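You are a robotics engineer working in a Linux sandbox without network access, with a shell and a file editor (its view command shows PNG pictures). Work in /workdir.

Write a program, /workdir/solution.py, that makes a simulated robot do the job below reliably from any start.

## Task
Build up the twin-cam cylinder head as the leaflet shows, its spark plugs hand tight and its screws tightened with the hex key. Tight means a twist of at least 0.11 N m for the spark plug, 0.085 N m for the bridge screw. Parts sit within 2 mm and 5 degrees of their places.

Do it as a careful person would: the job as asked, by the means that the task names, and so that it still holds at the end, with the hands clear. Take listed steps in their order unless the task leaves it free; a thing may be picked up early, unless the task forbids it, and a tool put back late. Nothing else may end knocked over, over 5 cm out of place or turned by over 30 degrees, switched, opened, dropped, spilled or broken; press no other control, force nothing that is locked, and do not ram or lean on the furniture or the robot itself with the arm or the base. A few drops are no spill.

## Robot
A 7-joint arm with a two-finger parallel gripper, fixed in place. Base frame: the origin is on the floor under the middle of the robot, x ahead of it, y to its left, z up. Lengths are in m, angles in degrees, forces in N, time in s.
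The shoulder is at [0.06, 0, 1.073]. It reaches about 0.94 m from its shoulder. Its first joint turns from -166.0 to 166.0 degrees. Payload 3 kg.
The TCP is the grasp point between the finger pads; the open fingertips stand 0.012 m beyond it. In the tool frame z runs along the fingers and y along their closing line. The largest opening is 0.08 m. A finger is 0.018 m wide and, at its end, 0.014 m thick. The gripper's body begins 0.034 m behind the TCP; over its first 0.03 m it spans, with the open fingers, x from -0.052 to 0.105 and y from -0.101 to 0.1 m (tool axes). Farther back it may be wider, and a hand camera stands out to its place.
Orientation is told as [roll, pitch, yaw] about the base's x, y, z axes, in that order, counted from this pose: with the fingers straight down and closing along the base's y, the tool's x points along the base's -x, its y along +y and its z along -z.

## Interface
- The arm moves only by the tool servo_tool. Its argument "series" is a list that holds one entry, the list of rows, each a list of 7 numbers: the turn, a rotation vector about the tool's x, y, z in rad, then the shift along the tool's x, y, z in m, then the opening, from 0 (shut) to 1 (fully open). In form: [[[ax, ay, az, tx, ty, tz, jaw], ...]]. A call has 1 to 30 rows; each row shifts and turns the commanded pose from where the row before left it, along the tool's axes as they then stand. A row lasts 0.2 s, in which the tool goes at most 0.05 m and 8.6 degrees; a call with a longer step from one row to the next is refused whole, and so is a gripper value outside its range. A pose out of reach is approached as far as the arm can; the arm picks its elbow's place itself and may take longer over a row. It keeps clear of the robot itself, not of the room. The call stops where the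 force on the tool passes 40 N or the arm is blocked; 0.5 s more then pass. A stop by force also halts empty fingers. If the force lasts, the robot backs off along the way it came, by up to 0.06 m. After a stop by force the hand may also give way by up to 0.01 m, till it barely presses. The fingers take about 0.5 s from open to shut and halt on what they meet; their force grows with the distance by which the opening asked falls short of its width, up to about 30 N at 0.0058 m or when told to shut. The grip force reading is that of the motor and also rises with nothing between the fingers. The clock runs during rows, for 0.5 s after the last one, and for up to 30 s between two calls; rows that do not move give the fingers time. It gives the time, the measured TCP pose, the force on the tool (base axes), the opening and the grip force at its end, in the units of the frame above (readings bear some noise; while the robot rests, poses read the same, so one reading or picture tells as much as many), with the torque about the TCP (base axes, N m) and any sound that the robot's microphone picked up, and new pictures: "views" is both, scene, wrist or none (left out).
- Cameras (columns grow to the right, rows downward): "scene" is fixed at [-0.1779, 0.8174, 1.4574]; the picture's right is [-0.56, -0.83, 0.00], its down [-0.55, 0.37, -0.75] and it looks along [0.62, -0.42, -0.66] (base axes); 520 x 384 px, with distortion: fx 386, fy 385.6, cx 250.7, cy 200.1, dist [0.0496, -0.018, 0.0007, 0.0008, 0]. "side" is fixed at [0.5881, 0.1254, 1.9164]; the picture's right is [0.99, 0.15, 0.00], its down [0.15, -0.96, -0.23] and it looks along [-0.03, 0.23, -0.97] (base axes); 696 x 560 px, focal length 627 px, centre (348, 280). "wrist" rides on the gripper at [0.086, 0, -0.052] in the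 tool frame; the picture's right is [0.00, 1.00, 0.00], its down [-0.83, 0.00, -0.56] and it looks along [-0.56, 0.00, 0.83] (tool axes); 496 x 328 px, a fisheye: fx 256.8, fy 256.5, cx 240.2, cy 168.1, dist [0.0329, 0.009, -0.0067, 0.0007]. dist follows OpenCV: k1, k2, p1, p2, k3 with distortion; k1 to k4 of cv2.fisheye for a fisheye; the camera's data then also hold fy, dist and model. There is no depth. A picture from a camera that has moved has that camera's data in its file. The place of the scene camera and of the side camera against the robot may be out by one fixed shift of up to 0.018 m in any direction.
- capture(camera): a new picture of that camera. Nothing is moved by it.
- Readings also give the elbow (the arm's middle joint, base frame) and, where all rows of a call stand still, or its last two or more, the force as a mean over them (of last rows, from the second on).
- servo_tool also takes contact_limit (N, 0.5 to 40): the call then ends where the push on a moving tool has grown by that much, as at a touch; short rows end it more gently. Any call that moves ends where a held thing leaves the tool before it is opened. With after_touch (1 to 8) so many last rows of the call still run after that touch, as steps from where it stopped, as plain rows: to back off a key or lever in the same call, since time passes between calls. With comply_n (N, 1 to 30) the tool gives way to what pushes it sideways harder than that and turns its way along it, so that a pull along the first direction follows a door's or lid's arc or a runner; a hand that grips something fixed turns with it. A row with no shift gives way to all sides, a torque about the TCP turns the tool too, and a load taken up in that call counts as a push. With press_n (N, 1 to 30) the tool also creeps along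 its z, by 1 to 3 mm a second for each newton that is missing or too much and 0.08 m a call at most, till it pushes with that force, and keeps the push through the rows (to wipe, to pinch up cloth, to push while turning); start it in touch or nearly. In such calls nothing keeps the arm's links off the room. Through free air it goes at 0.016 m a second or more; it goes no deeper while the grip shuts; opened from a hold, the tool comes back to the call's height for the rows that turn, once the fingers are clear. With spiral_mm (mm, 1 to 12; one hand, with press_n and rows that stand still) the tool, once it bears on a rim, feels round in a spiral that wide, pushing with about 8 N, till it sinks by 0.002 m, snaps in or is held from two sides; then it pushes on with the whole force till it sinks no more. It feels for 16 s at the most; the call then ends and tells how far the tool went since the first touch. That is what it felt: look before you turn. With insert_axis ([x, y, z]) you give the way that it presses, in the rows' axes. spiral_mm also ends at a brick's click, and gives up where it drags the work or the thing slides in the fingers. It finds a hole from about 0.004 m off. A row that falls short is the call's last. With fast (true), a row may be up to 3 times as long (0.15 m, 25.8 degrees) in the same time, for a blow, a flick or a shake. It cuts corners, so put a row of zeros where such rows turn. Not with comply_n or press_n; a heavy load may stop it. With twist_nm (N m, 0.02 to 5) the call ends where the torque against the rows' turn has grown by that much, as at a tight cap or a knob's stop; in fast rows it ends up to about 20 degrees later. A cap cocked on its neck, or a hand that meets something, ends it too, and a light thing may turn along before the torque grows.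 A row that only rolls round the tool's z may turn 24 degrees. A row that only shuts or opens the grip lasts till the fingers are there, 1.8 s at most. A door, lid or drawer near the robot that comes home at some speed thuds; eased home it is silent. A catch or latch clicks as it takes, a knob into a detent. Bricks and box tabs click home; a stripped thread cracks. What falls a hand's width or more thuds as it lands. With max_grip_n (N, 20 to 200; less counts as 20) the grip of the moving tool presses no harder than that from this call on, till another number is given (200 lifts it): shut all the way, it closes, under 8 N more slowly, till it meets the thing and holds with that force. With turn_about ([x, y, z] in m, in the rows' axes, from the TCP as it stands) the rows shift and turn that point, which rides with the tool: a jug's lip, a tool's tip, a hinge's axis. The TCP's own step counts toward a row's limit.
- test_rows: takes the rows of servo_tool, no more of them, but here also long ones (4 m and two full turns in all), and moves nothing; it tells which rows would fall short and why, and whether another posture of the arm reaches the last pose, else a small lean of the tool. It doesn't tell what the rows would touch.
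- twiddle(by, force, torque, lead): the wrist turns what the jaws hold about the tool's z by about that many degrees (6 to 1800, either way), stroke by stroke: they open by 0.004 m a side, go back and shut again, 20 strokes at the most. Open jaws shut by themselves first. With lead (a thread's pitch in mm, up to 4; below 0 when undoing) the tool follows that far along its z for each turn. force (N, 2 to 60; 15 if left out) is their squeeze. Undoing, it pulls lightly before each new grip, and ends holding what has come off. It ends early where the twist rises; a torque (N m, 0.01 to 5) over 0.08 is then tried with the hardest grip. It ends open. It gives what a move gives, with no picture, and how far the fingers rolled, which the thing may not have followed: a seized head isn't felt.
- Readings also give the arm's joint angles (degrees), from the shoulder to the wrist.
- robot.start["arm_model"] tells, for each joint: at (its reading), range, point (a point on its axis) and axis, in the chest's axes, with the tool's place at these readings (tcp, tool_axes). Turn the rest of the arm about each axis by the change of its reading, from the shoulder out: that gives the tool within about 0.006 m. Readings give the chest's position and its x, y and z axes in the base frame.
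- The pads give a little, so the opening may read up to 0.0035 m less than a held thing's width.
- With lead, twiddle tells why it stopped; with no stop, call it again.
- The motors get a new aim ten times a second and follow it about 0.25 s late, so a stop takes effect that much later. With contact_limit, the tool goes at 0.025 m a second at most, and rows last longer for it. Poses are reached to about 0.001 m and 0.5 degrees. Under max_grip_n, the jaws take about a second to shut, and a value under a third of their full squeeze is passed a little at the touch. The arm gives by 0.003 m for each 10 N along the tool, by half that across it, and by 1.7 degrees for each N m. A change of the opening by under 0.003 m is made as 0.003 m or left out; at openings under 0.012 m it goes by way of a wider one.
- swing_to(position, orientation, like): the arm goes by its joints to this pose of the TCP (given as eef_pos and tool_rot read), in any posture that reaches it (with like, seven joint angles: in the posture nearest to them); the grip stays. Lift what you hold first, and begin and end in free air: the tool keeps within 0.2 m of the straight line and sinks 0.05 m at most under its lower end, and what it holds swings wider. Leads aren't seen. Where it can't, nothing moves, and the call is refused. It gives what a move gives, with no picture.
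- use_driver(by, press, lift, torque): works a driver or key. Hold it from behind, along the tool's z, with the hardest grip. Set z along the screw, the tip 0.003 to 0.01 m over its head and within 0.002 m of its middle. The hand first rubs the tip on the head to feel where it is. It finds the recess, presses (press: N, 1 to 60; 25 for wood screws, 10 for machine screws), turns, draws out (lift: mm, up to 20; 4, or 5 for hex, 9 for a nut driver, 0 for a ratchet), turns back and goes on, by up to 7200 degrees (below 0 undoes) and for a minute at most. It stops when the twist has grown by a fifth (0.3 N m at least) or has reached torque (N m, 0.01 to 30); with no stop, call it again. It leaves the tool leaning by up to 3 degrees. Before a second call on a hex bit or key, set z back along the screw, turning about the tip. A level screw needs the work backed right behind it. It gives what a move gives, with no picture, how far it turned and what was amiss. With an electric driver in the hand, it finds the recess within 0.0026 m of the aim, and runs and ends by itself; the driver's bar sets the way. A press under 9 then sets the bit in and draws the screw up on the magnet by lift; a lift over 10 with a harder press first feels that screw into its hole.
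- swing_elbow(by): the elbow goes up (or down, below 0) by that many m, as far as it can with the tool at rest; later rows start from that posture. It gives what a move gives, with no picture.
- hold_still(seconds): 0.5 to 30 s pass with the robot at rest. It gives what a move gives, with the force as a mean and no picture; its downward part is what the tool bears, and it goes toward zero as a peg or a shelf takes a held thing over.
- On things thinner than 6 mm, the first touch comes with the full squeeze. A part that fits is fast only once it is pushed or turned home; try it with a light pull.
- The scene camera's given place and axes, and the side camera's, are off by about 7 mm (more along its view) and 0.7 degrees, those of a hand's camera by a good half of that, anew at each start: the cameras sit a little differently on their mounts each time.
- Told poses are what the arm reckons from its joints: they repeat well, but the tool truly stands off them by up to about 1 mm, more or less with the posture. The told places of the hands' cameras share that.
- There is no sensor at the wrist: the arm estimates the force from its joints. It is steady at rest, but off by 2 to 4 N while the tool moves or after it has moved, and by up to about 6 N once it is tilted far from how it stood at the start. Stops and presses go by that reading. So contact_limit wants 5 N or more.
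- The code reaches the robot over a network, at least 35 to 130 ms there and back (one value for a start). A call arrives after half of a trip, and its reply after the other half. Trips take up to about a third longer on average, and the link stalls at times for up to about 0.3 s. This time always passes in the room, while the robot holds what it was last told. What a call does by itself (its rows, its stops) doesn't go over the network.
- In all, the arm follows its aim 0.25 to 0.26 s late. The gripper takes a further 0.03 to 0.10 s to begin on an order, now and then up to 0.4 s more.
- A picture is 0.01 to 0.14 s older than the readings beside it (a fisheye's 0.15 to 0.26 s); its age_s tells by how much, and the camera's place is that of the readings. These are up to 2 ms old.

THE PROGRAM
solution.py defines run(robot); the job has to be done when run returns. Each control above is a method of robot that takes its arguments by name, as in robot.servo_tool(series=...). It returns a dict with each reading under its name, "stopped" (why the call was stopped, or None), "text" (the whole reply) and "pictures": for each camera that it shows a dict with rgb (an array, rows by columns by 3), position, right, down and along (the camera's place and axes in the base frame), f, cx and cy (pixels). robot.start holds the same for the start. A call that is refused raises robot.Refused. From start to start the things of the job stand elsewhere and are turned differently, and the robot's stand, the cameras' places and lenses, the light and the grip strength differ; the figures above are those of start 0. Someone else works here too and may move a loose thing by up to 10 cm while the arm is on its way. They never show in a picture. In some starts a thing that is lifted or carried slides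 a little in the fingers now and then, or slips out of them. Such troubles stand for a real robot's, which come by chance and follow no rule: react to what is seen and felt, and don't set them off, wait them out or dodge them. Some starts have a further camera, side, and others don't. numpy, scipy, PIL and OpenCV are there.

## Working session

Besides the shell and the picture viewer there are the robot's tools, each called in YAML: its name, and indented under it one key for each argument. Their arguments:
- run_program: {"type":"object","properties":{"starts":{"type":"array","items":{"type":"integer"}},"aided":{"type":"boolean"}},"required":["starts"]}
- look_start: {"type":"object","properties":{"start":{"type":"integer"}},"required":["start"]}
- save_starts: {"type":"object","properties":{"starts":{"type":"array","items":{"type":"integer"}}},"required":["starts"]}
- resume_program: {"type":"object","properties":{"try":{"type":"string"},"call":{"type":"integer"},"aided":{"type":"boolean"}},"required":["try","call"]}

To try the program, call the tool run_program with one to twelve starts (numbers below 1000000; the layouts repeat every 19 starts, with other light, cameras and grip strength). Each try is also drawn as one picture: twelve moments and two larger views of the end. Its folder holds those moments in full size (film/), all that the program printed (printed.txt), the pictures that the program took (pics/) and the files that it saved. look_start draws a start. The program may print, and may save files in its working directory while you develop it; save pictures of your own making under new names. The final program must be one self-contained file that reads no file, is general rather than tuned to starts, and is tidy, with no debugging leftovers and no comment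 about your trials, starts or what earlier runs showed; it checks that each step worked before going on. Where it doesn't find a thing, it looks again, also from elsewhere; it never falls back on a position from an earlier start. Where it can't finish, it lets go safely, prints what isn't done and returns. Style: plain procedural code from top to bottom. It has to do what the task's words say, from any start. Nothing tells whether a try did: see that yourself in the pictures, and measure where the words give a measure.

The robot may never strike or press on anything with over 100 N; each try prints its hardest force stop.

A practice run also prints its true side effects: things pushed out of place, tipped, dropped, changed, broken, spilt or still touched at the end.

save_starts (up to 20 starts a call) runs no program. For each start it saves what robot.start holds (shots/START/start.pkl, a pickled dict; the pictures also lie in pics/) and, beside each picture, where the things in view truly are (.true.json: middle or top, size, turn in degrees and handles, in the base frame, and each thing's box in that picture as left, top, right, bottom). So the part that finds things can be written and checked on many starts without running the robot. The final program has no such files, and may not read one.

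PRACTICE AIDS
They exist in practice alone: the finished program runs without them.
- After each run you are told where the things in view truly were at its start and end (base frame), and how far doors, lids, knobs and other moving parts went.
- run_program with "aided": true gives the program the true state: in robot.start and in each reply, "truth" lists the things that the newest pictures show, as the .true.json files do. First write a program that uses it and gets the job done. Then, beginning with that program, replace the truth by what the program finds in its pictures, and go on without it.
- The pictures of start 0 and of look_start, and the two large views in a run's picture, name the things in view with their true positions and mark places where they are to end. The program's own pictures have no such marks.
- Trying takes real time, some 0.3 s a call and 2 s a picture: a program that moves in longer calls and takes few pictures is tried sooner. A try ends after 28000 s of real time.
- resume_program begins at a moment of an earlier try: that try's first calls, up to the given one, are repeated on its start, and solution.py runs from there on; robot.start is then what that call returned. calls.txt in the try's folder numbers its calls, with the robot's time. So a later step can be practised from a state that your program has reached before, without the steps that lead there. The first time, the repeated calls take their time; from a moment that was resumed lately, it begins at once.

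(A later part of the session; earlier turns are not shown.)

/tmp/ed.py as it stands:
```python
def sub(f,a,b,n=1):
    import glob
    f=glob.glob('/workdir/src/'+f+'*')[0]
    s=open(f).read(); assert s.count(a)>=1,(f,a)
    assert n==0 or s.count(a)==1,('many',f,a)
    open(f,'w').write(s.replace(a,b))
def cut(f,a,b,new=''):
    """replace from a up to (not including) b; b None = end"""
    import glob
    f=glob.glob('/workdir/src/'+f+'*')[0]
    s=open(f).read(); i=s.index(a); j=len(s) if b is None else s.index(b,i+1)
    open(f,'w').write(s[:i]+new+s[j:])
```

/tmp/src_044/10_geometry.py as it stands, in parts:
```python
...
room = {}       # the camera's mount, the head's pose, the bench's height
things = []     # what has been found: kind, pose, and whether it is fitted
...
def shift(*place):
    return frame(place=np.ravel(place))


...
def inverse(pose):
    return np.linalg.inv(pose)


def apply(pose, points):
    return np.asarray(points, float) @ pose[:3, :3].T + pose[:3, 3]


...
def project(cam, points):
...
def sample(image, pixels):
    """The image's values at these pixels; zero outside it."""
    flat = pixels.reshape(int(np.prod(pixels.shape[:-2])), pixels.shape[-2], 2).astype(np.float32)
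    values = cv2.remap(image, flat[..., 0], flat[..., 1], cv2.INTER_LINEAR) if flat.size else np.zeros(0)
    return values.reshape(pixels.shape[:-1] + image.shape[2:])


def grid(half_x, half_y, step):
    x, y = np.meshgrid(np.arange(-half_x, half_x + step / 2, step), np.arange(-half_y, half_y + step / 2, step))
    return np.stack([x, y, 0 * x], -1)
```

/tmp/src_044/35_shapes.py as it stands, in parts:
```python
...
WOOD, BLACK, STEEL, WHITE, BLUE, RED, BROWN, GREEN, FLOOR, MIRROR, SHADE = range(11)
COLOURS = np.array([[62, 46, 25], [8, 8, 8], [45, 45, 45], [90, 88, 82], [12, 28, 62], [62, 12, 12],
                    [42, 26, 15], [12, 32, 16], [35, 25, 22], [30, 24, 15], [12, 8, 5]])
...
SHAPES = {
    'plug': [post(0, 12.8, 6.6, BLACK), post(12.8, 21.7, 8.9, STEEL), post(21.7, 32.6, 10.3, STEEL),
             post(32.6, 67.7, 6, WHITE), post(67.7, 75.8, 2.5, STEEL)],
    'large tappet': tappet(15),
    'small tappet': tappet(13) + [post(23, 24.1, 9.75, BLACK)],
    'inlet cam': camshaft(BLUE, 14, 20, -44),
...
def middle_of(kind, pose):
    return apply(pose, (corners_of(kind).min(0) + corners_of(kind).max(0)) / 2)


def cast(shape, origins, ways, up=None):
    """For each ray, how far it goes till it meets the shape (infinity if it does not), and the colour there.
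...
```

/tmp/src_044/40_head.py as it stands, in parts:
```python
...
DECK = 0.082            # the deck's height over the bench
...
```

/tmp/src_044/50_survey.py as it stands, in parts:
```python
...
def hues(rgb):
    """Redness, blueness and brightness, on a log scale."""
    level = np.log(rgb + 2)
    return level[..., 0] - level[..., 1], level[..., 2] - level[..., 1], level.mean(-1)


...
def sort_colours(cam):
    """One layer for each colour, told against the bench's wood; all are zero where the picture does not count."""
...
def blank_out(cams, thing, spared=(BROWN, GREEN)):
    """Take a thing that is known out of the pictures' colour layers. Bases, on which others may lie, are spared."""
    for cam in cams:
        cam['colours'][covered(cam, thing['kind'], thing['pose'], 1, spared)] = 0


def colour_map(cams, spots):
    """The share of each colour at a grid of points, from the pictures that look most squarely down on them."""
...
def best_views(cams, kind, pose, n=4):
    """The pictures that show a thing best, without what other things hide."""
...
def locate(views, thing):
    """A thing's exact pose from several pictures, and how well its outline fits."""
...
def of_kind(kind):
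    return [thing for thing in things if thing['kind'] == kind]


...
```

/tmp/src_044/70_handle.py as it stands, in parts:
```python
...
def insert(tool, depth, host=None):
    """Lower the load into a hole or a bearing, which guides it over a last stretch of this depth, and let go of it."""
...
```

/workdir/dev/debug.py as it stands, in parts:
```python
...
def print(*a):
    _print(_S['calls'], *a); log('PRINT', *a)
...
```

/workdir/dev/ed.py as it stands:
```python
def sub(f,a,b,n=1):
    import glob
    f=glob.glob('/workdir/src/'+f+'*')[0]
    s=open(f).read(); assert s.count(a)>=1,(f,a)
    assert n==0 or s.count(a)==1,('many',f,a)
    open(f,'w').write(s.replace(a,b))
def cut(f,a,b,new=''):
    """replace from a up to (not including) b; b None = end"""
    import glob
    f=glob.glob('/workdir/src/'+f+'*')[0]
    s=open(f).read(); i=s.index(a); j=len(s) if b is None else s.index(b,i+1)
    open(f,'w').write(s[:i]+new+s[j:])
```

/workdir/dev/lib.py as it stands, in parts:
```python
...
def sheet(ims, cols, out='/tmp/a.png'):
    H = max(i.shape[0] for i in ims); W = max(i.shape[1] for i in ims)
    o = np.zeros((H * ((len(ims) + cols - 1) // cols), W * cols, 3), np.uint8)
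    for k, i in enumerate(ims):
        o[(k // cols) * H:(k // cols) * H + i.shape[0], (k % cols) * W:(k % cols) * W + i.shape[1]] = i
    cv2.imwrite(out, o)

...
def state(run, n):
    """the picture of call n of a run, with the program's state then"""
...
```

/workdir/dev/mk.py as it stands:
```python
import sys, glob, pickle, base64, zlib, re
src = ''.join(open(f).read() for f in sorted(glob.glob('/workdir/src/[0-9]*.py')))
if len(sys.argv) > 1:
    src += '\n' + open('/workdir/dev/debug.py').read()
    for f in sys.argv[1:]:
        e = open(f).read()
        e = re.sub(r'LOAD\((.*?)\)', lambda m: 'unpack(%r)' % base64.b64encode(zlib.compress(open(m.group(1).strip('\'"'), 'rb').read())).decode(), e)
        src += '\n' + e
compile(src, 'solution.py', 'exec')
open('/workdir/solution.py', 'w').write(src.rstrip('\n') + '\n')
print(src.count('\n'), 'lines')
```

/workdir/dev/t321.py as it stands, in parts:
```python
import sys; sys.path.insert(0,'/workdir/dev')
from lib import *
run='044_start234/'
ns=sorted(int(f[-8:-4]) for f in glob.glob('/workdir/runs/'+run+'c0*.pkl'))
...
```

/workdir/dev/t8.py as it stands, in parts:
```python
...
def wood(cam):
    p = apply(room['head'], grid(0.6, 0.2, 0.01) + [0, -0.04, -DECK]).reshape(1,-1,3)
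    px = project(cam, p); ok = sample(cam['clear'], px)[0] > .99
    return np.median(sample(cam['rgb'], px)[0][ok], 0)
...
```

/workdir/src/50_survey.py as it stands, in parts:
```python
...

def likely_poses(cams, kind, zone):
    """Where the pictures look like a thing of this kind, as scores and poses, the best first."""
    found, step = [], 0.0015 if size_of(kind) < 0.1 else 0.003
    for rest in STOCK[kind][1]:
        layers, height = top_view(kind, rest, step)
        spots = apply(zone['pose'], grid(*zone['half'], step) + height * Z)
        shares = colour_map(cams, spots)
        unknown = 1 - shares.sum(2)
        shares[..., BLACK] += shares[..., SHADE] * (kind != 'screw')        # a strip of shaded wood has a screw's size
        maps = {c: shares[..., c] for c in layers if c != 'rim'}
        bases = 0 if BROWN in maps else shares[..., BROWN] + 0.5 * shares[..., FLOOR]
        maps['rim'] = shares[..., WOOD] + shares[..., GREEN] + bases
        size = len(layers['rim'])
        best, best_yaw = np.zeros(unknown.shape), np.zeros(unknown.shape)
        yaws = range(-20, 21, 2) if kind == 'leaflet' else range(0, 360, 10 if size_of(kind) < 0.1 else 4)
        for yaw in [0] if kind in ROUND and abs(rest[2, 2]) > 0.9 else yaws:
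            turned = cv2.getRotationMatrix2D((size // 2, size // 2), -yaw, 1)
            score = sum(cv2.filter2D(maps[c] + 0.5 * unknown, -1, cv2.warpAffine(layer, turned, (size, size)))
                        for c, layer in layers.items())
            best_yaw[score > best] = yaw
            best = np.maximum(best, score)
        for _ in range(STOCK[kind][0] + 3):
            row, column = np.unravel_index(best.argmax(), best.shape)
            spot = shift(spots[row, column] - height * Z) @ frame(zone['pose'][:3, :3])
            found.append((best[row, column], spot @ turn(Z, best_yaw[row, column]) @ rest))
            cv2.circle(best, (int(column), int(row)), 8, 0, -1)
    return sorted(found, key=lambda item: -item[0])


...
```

View /tmp/a.png

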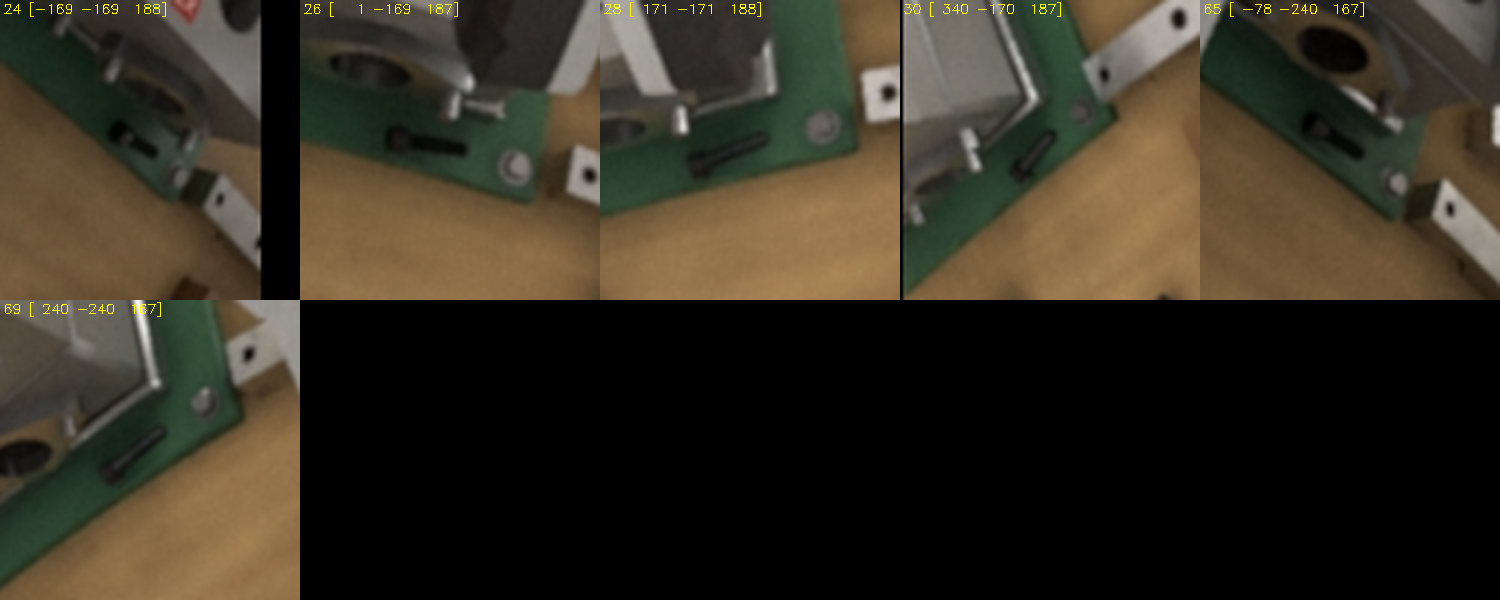

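```bash
cd /workdir; export OMP_NUM_THREADS=1; cat > dev/t322.py <<'E'
import sys; sys.path.insert(0,'/workdir/dev')
from lib import *
PAL=np.zeros((len(COLOURS),3),np.uint8)
for c,v in ((RED,(0,0,255)),(BLUE,(255,0,0)),(GREEN,(0,200,0)),(SHADE,(0,60,110)),(BLACK,(0,0,0)),(STEEL,(200,200,200)),(FLOOR,(160,100,160)),(BROWN,(30,80,150)),(WOOD,(100,190,230))): PAL[c]=v
run='044_start234/'
state(run,59); wood=room['wood']; print(wood)
ims=[];ims2=[]
for n in (24,26,28,30,69):
    cam=state(run,n); room['wood']=wood
    p=apply(room['head'],np.array([[0.08,-0.085,-0.071]]))
    x,y=project(cam,p)[0].astype(int)
    sort_colours(cam)
    lab=PAL[cam['colours'].argmax(2)]
    red,blue,light=hues(cv2.GaussianBlur(cam['rgb'],(0,0),0.6)); red=red-wood[0]; blue=blue-wood[1]
    g=np.repeat(np.clip(-red*250,0,255).astype(np.uint8)[...,None],3,2)
    for L,src in ((ims,lab),(ims2,g)):
        im=np.pad(src,((50,50),(50,50),(0,0)))[y:y+100,x:x+100]
        L.append(cv2.resize(np.ascontiguousarray(im[::-1,::-1]),None,fx=3,fy=3,interpolation=cv2.INTER_NEAREST))
    for q in ((0.075,-0.085,-0.070),(0.06,-0.075,-0.073),(0.04,-0.085,-0.073),(0.0,-0.085,-0.073),(0.11,-0.05,-0.073)):
        px=project(cam,apply(room['head'],np.array([[q]])))
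        print(n,q,*[np.round(sample(a,px).ravel(),2) for a in (cam['rgb'],red,blue,light-4.7)])
sheet(ims+ims2,5)
E
python3 dev/t322.py; sed -n 1,25p src/35_shapes.py
```

```text
(np.float32(0.24483213), np.float32(-0.416947))
24 (0.075, -0.085, -0.07) [17.08 19.89 17.01] [-0.38] [0.27] [-1.69]
24 (0.06, -0.075, -0.073) [19.55 28.95 20.02] [-0.59] [0.08] [-1.49]
24 (0.04, -0.085, -0.073) [23.22 38.   26.53] [-0.72] [0.07] [-1.29]
24 (0.0, -0.085, -0.073) [27.92 42.73 29.32] [-0.66] [0.07] [-1.16]
24 (0.11, -0.05, -0.073) [46.09 41.69 35.41] [-0.15] [0.26] [-0.93]
26 (0.075, -0.085, -0.07) [ 7.19 10.56  8.19] [-0.51] [0.21] [-2.24]
26 (0.06, -0.075, -0.073) [21.   34.28 24.  ] [-0.7] [0.07] [-1.37]
26 (0.04, -0.085, -0.073) [30.   47.69 32.69] [-0.69] [0.06] [-1.06]
26 (0.0, -0.085, -0.073) [33.44 52.2  35.8 ] [-0.68] [0.06] [-0.97]
26 (0.11, -0.05, -0.073) [41.31 38.14 34.97] [-0.19] [0.31] [-1.]
28 (0.075, -0.085, -0.07) [31.82 34.32 33.3 ] [-0.33] [0.38] [-1.17]
28 (0.06, -0.075, -0.073) [27.22 42.85 30.58] [-0.66] [0.09] [-1.15]
28 (0.04, -0.085, -0.073) [42.78 63.19 46.19] [-0.62] [0.11] [-0.75]
28 (0.0, -0.085, -0.073) [45.94 68.04 49.8 ] [-0.63] [0.11] [-0.68]
28 (0.11, -0.05, -0.073) [55.96 79.99 58.99] [-0.6] [0.12] [-0.51]
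30 (0.075, -0.085, -0.07) [39.71 40.71 39.29] [-0.29] [0.37] [-1.]
30 (0.06, -0.075, -0.073) [27.89 43.59 30.75] [-0.66] [0.08] [-1.14]
30 (0.04, -0.085, -0.073) [42.34 63.51 46.17] [-0.64] [0.1] [-0.75]
30 (0.0, -0.085, -0.073) [47.16 68.59 48.12] [-0.62] [0.08] [-0.68]
30 (0.11, -0.05, -0.073) [49.63 76.31 54.52] [-0.66] [0.09] [-0.59]
69 (0.075, -0.085, -0.07) [29.32 32.07 30.94] [-0.34] [0.36] [-1.24]
69 (0.06, -0.075, -0.073) [21.56 35.37 24.59] [-0.7] [0.08] [-1.34]
69 (0.04, -0.085, -0.073) [39.93 60.93 43.81] [-0.65] [0.1] [-0.8]
69 (0.0, -0.085, -0.073) [45.7  66.82 48.08] [-0.62] [0.09] [-0.71]
69 (0.11, -0.05, -0.073) [49.5  74.47 53.5 ] [-0.64] [0.1] [-0.6]


# ---------------------------------------------------------------- the shapes of things
# A shape is a list of convex solids, given in mm in the thing's own frame.

WOOD, BLACK, STEEL, WHITE, BLUE, RED, BROWN, GREEN, FLOOR, MIRROR, SHADE = range(11)
COLOURS = np.array([[62, 46, 25], [8, 8, 8], [45, 45, 45], [90, 88, 82], [12, 28, 62], [62, 12, 12],
                    [42, 26, 15], [12, 32, 16], [35, 25, 22], [30, 24, 15], [12, 8, 5]])


def solid(corners, colour):
    """A convex solid: its corners, its planes, and points along its edges with the two normals that meet there."""
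    corners = np.array(corners, float) / 1000
    hull = ConvexHull(corners)
    edges = []
    for face, neighbours in enumerate(hull.neighbors):
        for k, other in enumerate(neighbours):
            first, second = hull.equations[[face, other], :3]
            if other > face and first @ second < 0.9999:
                a, b = corners[np.delete(hull.simplices[face], k)]
                n = int(np.clip(np.linalg.norm(b - a) / 0.002, 1, 30))
                edges += [[*(a + (i + 0.5) / n * (b - a)), *unit(b - a), *first, *second] for i in range(n)]
    return dict(corners=corners, planes=np.unique(hull.equations.round(6), axis=0), edges=np.array(edges),
                colour=colour)
```

View /tmp/a.png

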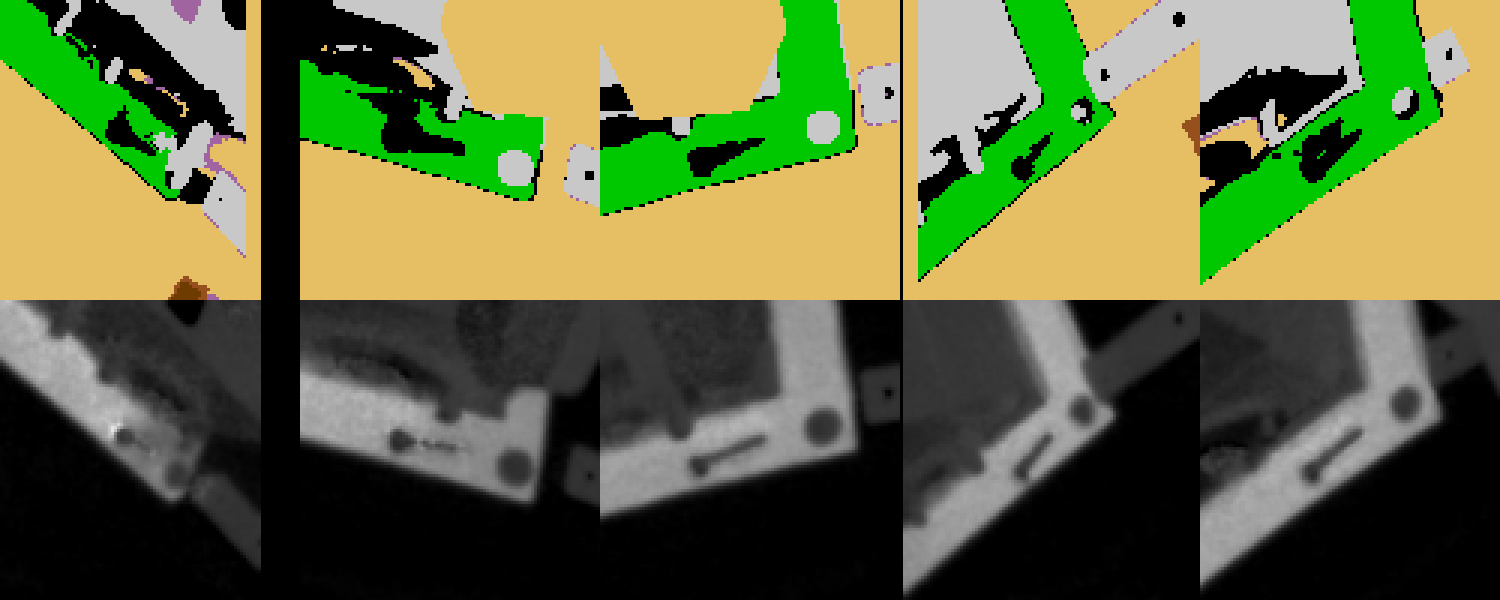

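```bash
cd /workdir; export OMP_NUM_THREADS=1; cp -r src /tmp/src_050; python3 - <<'E'
import sys; sys.path.insert(0,'dev')
from ed import *
sub('50', '''def likely_poses(cams, kind, zone):''', '''def on_bases(spots):
    """Points on the bench, raised on to the head's plate, the block or the rack where one of those stands there."""
    above, falls = spots + 0.1 * Z, np.full(spots.shape[:-1], 0.1)
    for base in of_kind('head') + of_kind('block') + of_kind('rack'):
        falls = np.minimum(falls, cast(SHAPES[base['kind']][:1], apply(inverse(base['pose']), above), -Z)[0])
    return above - falls[..., None] * Z


def likely_poses(cams, kind, zone):''')
sub('50', '''        spots = apply(zone['pose'], grid(*zone['half'], step) + height * Z)
        shares = colour_map(cams, spots)
''', '''        spots = apply(zone['pose'], grid(*zone['half'], step))
        spots = on_bases(spots) if kind == 'screw' else spots
        shares = colour_map(cams, spots + height * Z)
''')
sub('50', "spot = shift(spots[row, column] - height * Z) @", "spot = shift(spots[row, column]) @")
E
cat > dev/t323.py <<'E'
import sys; sys.path.insert(0,'/workdir/dev')
from lib import *
import re
def show(v):
    h = inverse(room['head']) @ v
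    return '<%.1f %.1f %.1f|%.2f %.2f %.2f>' % (*(h[:3, 3] * 1000), *h[:3, 2])
def first_survey(run):
    L=open('/workdir/runs/'+run+'log.txt').read().split('\n')
    a=[int(l.split()[0]) for l in L if 'take_stock' in l][0]; b=[int(l.split()[0]) for l in L if 'search ->' in l][0]
    ns=[n for n in sorted(int(f[-8:-4]) for f in glob.glob('/workdir/runs/'+run+'c0*.pkl')) if a<n<=b]
    later=[n for n in sorted(int(f[-8:-4]) for f in glob.glob('/workdir/runs/'+run+'c0*.pkl')) if n>b][0]
    cams=[state(run,n) for n in ns]; state(run,later)
    return cams
for run in sys.argv[1:]:
    cams=first_survey(run+'/')
    old=[t['pose'] for t in things if t['kind']=='screw']
    things[:]=[t for t in things if t['kind'] not in('screw','stand')]
    for cam in cams: sort_colours(cam)
    for t in things: blank_out(cams,t)
    zone=dict(pose=room['head'] @ shift(0, -0.02, -DECK), half=(0.66, 0.32))
    print(run, 'had', len(old))
    for s,p in likely_poses(cams,'screw',zone):
        if s>0.5:
            t=dict(kind='screw',pose=p,fitted=False); v=best_views(cams,'screw',p)
            sh=locate(v,t) if len(v)>1 else -1
            known=any(np.linalg.norm(middle_of('screw',t['pose'])-middle_of('screw',o))<0.004 for o in old)
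            if p[2,2]>-0.9 or (s>0.62 and sh>0.3): print('  %.2f'%s,show(p),len(v),'%.2f'%sh,show(t['pose']),'known' if known else '')
E
python3 dev/t323.py 044_start234 040_start215 044_start225
```

```text
044_start234 had 3
  0.84 <133.9 -223.0 -79.3|-0.99 0.00 0.10> 4 0.90 <134.0 -223.7 -79.4|-0.99 -0.00 0.10> known
  0.83 <87.2 -83.8 -70.3|-0.98 -0.17 0.10> 4 0.71 <88.6 -83.8 -70.4|-0.98 -0.18 0.10> 
  0.82 <187.7 164.9 -79.3|0.76 -0.64 0.10> 4 0.96 <187.9 166.8 -79.4|0.73 -0.68 0.10> known
  0.78 <102.8 -197.0 -79.3|-0.34 0.93 0.10> 4 0.82 <102.1 -195.2 -79.5|-0.36 0.93 0.10> known
  0.77 <108.0 -221.5 -51.4|0.00 0.00 -1.00> 4 0.38 <107.5 -223.8 -51.3|0.00 -0.00 -1.00> 
  0.76 <93.0 -172.0 -51.4|0.00 0.00 -1.00> 4 0.36 <93.9 -170.4 -51.4|0.00 -0.00 -1.00> 
  0.76 <205.5 149.0 -51.4|0.00 0.00 -1.00> 4 0.39 <207.2 148.8 -51.4|-0.00 0.00 -1.00> 
  0.74 <44.8 -92.2 -70.3|0.98 0.17 0.10> 4 0.32 <48.8 -95.5 -70.3|0.93 0.36 0.10> 
  0.72 <89.6 -223.0 -79.3|0.99 0.00 0.10> 4 0.53 <103.2 -223.1 -79.3|0.99 -0.05 0.10> known
  0.72 <218.4 134.2 -79.3|-0.64 0.76 0.10> 4 0.54 <209.4 145.6 -79.2|-0.68 0.73 0.10> known
040_start215 had 3
  0.90 <87.4 -88.0 -70.3|-0.99 0.00 0.10> 4 0.74 <87.8 -84.4 -70.4|-0.98 -0.16 0.10> 
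  0.81 <187.7 164.9 -79.3|0.76 -0.64 0.10> 4 0.84 <188.9 166.1 -79.2|0.72 -0.68 0.10> known
  0.79 <132.4 -224.5 -79.3|-0.99 0.00 0.10> 4 0.73 <133.4 -224.5 -79.4|-0.99 0.01 0.10> known
  0.77 <101.3 -195.5 -79.3|-0.34 0.93 0.10> 4 0.75 <101.3 -196.2 -79.5|-0.36 0.93 0.10> known
  0.76 <208.5 147.5 -51.4|0.00 -0.00 -1.00> 4 0.34 <208.5 147.9 -51.4|-0.00 0.00 -1.00> 
  0.76 <44.6 -89.5 -70.3|0.99 -0.00 0.10> 4 0.40 <40.8 -95.7 -70.3|0.99 0.05 0.10> 
  0.72 <63.0 -116.9 -79.3|0.00 0.99 0.10> 4 0.32 <60.5 -109.5 -79.3|0.04 0.99 0.10> 
  0.72 <221.8 136.1 -79.3|-0.76 0.64 0.10> 4 0.58 <211.9 145.9 -79.2|-0.77 0.63 0.10> known
044_start225 had 4
  0.85 <-101.8 -94.6 -79.3|0.76 -0.64 0.10> 4 0.92 <-102.3 -93.6 -71.9|0.73 -0.67 -0.12> known
  0.81 <23.5 -169.7 -79.3|-0.93 -0.34 0.10> 4 0.94 <23.0 -169.6 -79.5|-0.93 -0.34 0.10> known
  0.80 <139.3 -156.8 -79.3|-0.86 -0.50 0.10> 4 0.95 <139.9 -156.4 -79.4|-0.86 -0.49 0.10> known
  0.80 <-84.0 -112.0 -51.4|0.00 0.00 -1.00> 4 0.36 <-81.9 -111.9 -51.3|-0.00 -0.00 -1.00> 
  0.79 <125.4 -203.7 -79.3|-0.64 -0.76 0.10> 4 0.95 <123.4 -203.8 -79.5|-0.58 -0.81 0.10> known
  0.79 <-0.0 -178.0 -51.4|0.00 0.00 -1.00> 3 0.44 <-1.7 -178.8 -51.4|0.00 -0.00 -1.00> 
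  0.78 <118.5 -169.0 -51.4|0.00 0.00 -1.00> 4 0.40 <118.3 -169.5 -51.4|-0.00 -0.00 -1.00> 
  0.75 <-90.6 -104.3 -70.3|-0.64 0.76 0.10> 4 0.39 <-86.8 -106.9 -70.5|-0.81 0.58 0.10> 
  0.74 <-69.2 -123.4 -79.3|-0.76 0.64 0.10> 4 0.38 <-80.4 -114.4 -79.1|-0.67 0.74 0.10> known
  0.73 <-307.0 98.7 -71.4|0.93 0.34 0.10> 3 0.00 <-302.6 103.6 -71.4|0.98 0.18 0.10> 
```

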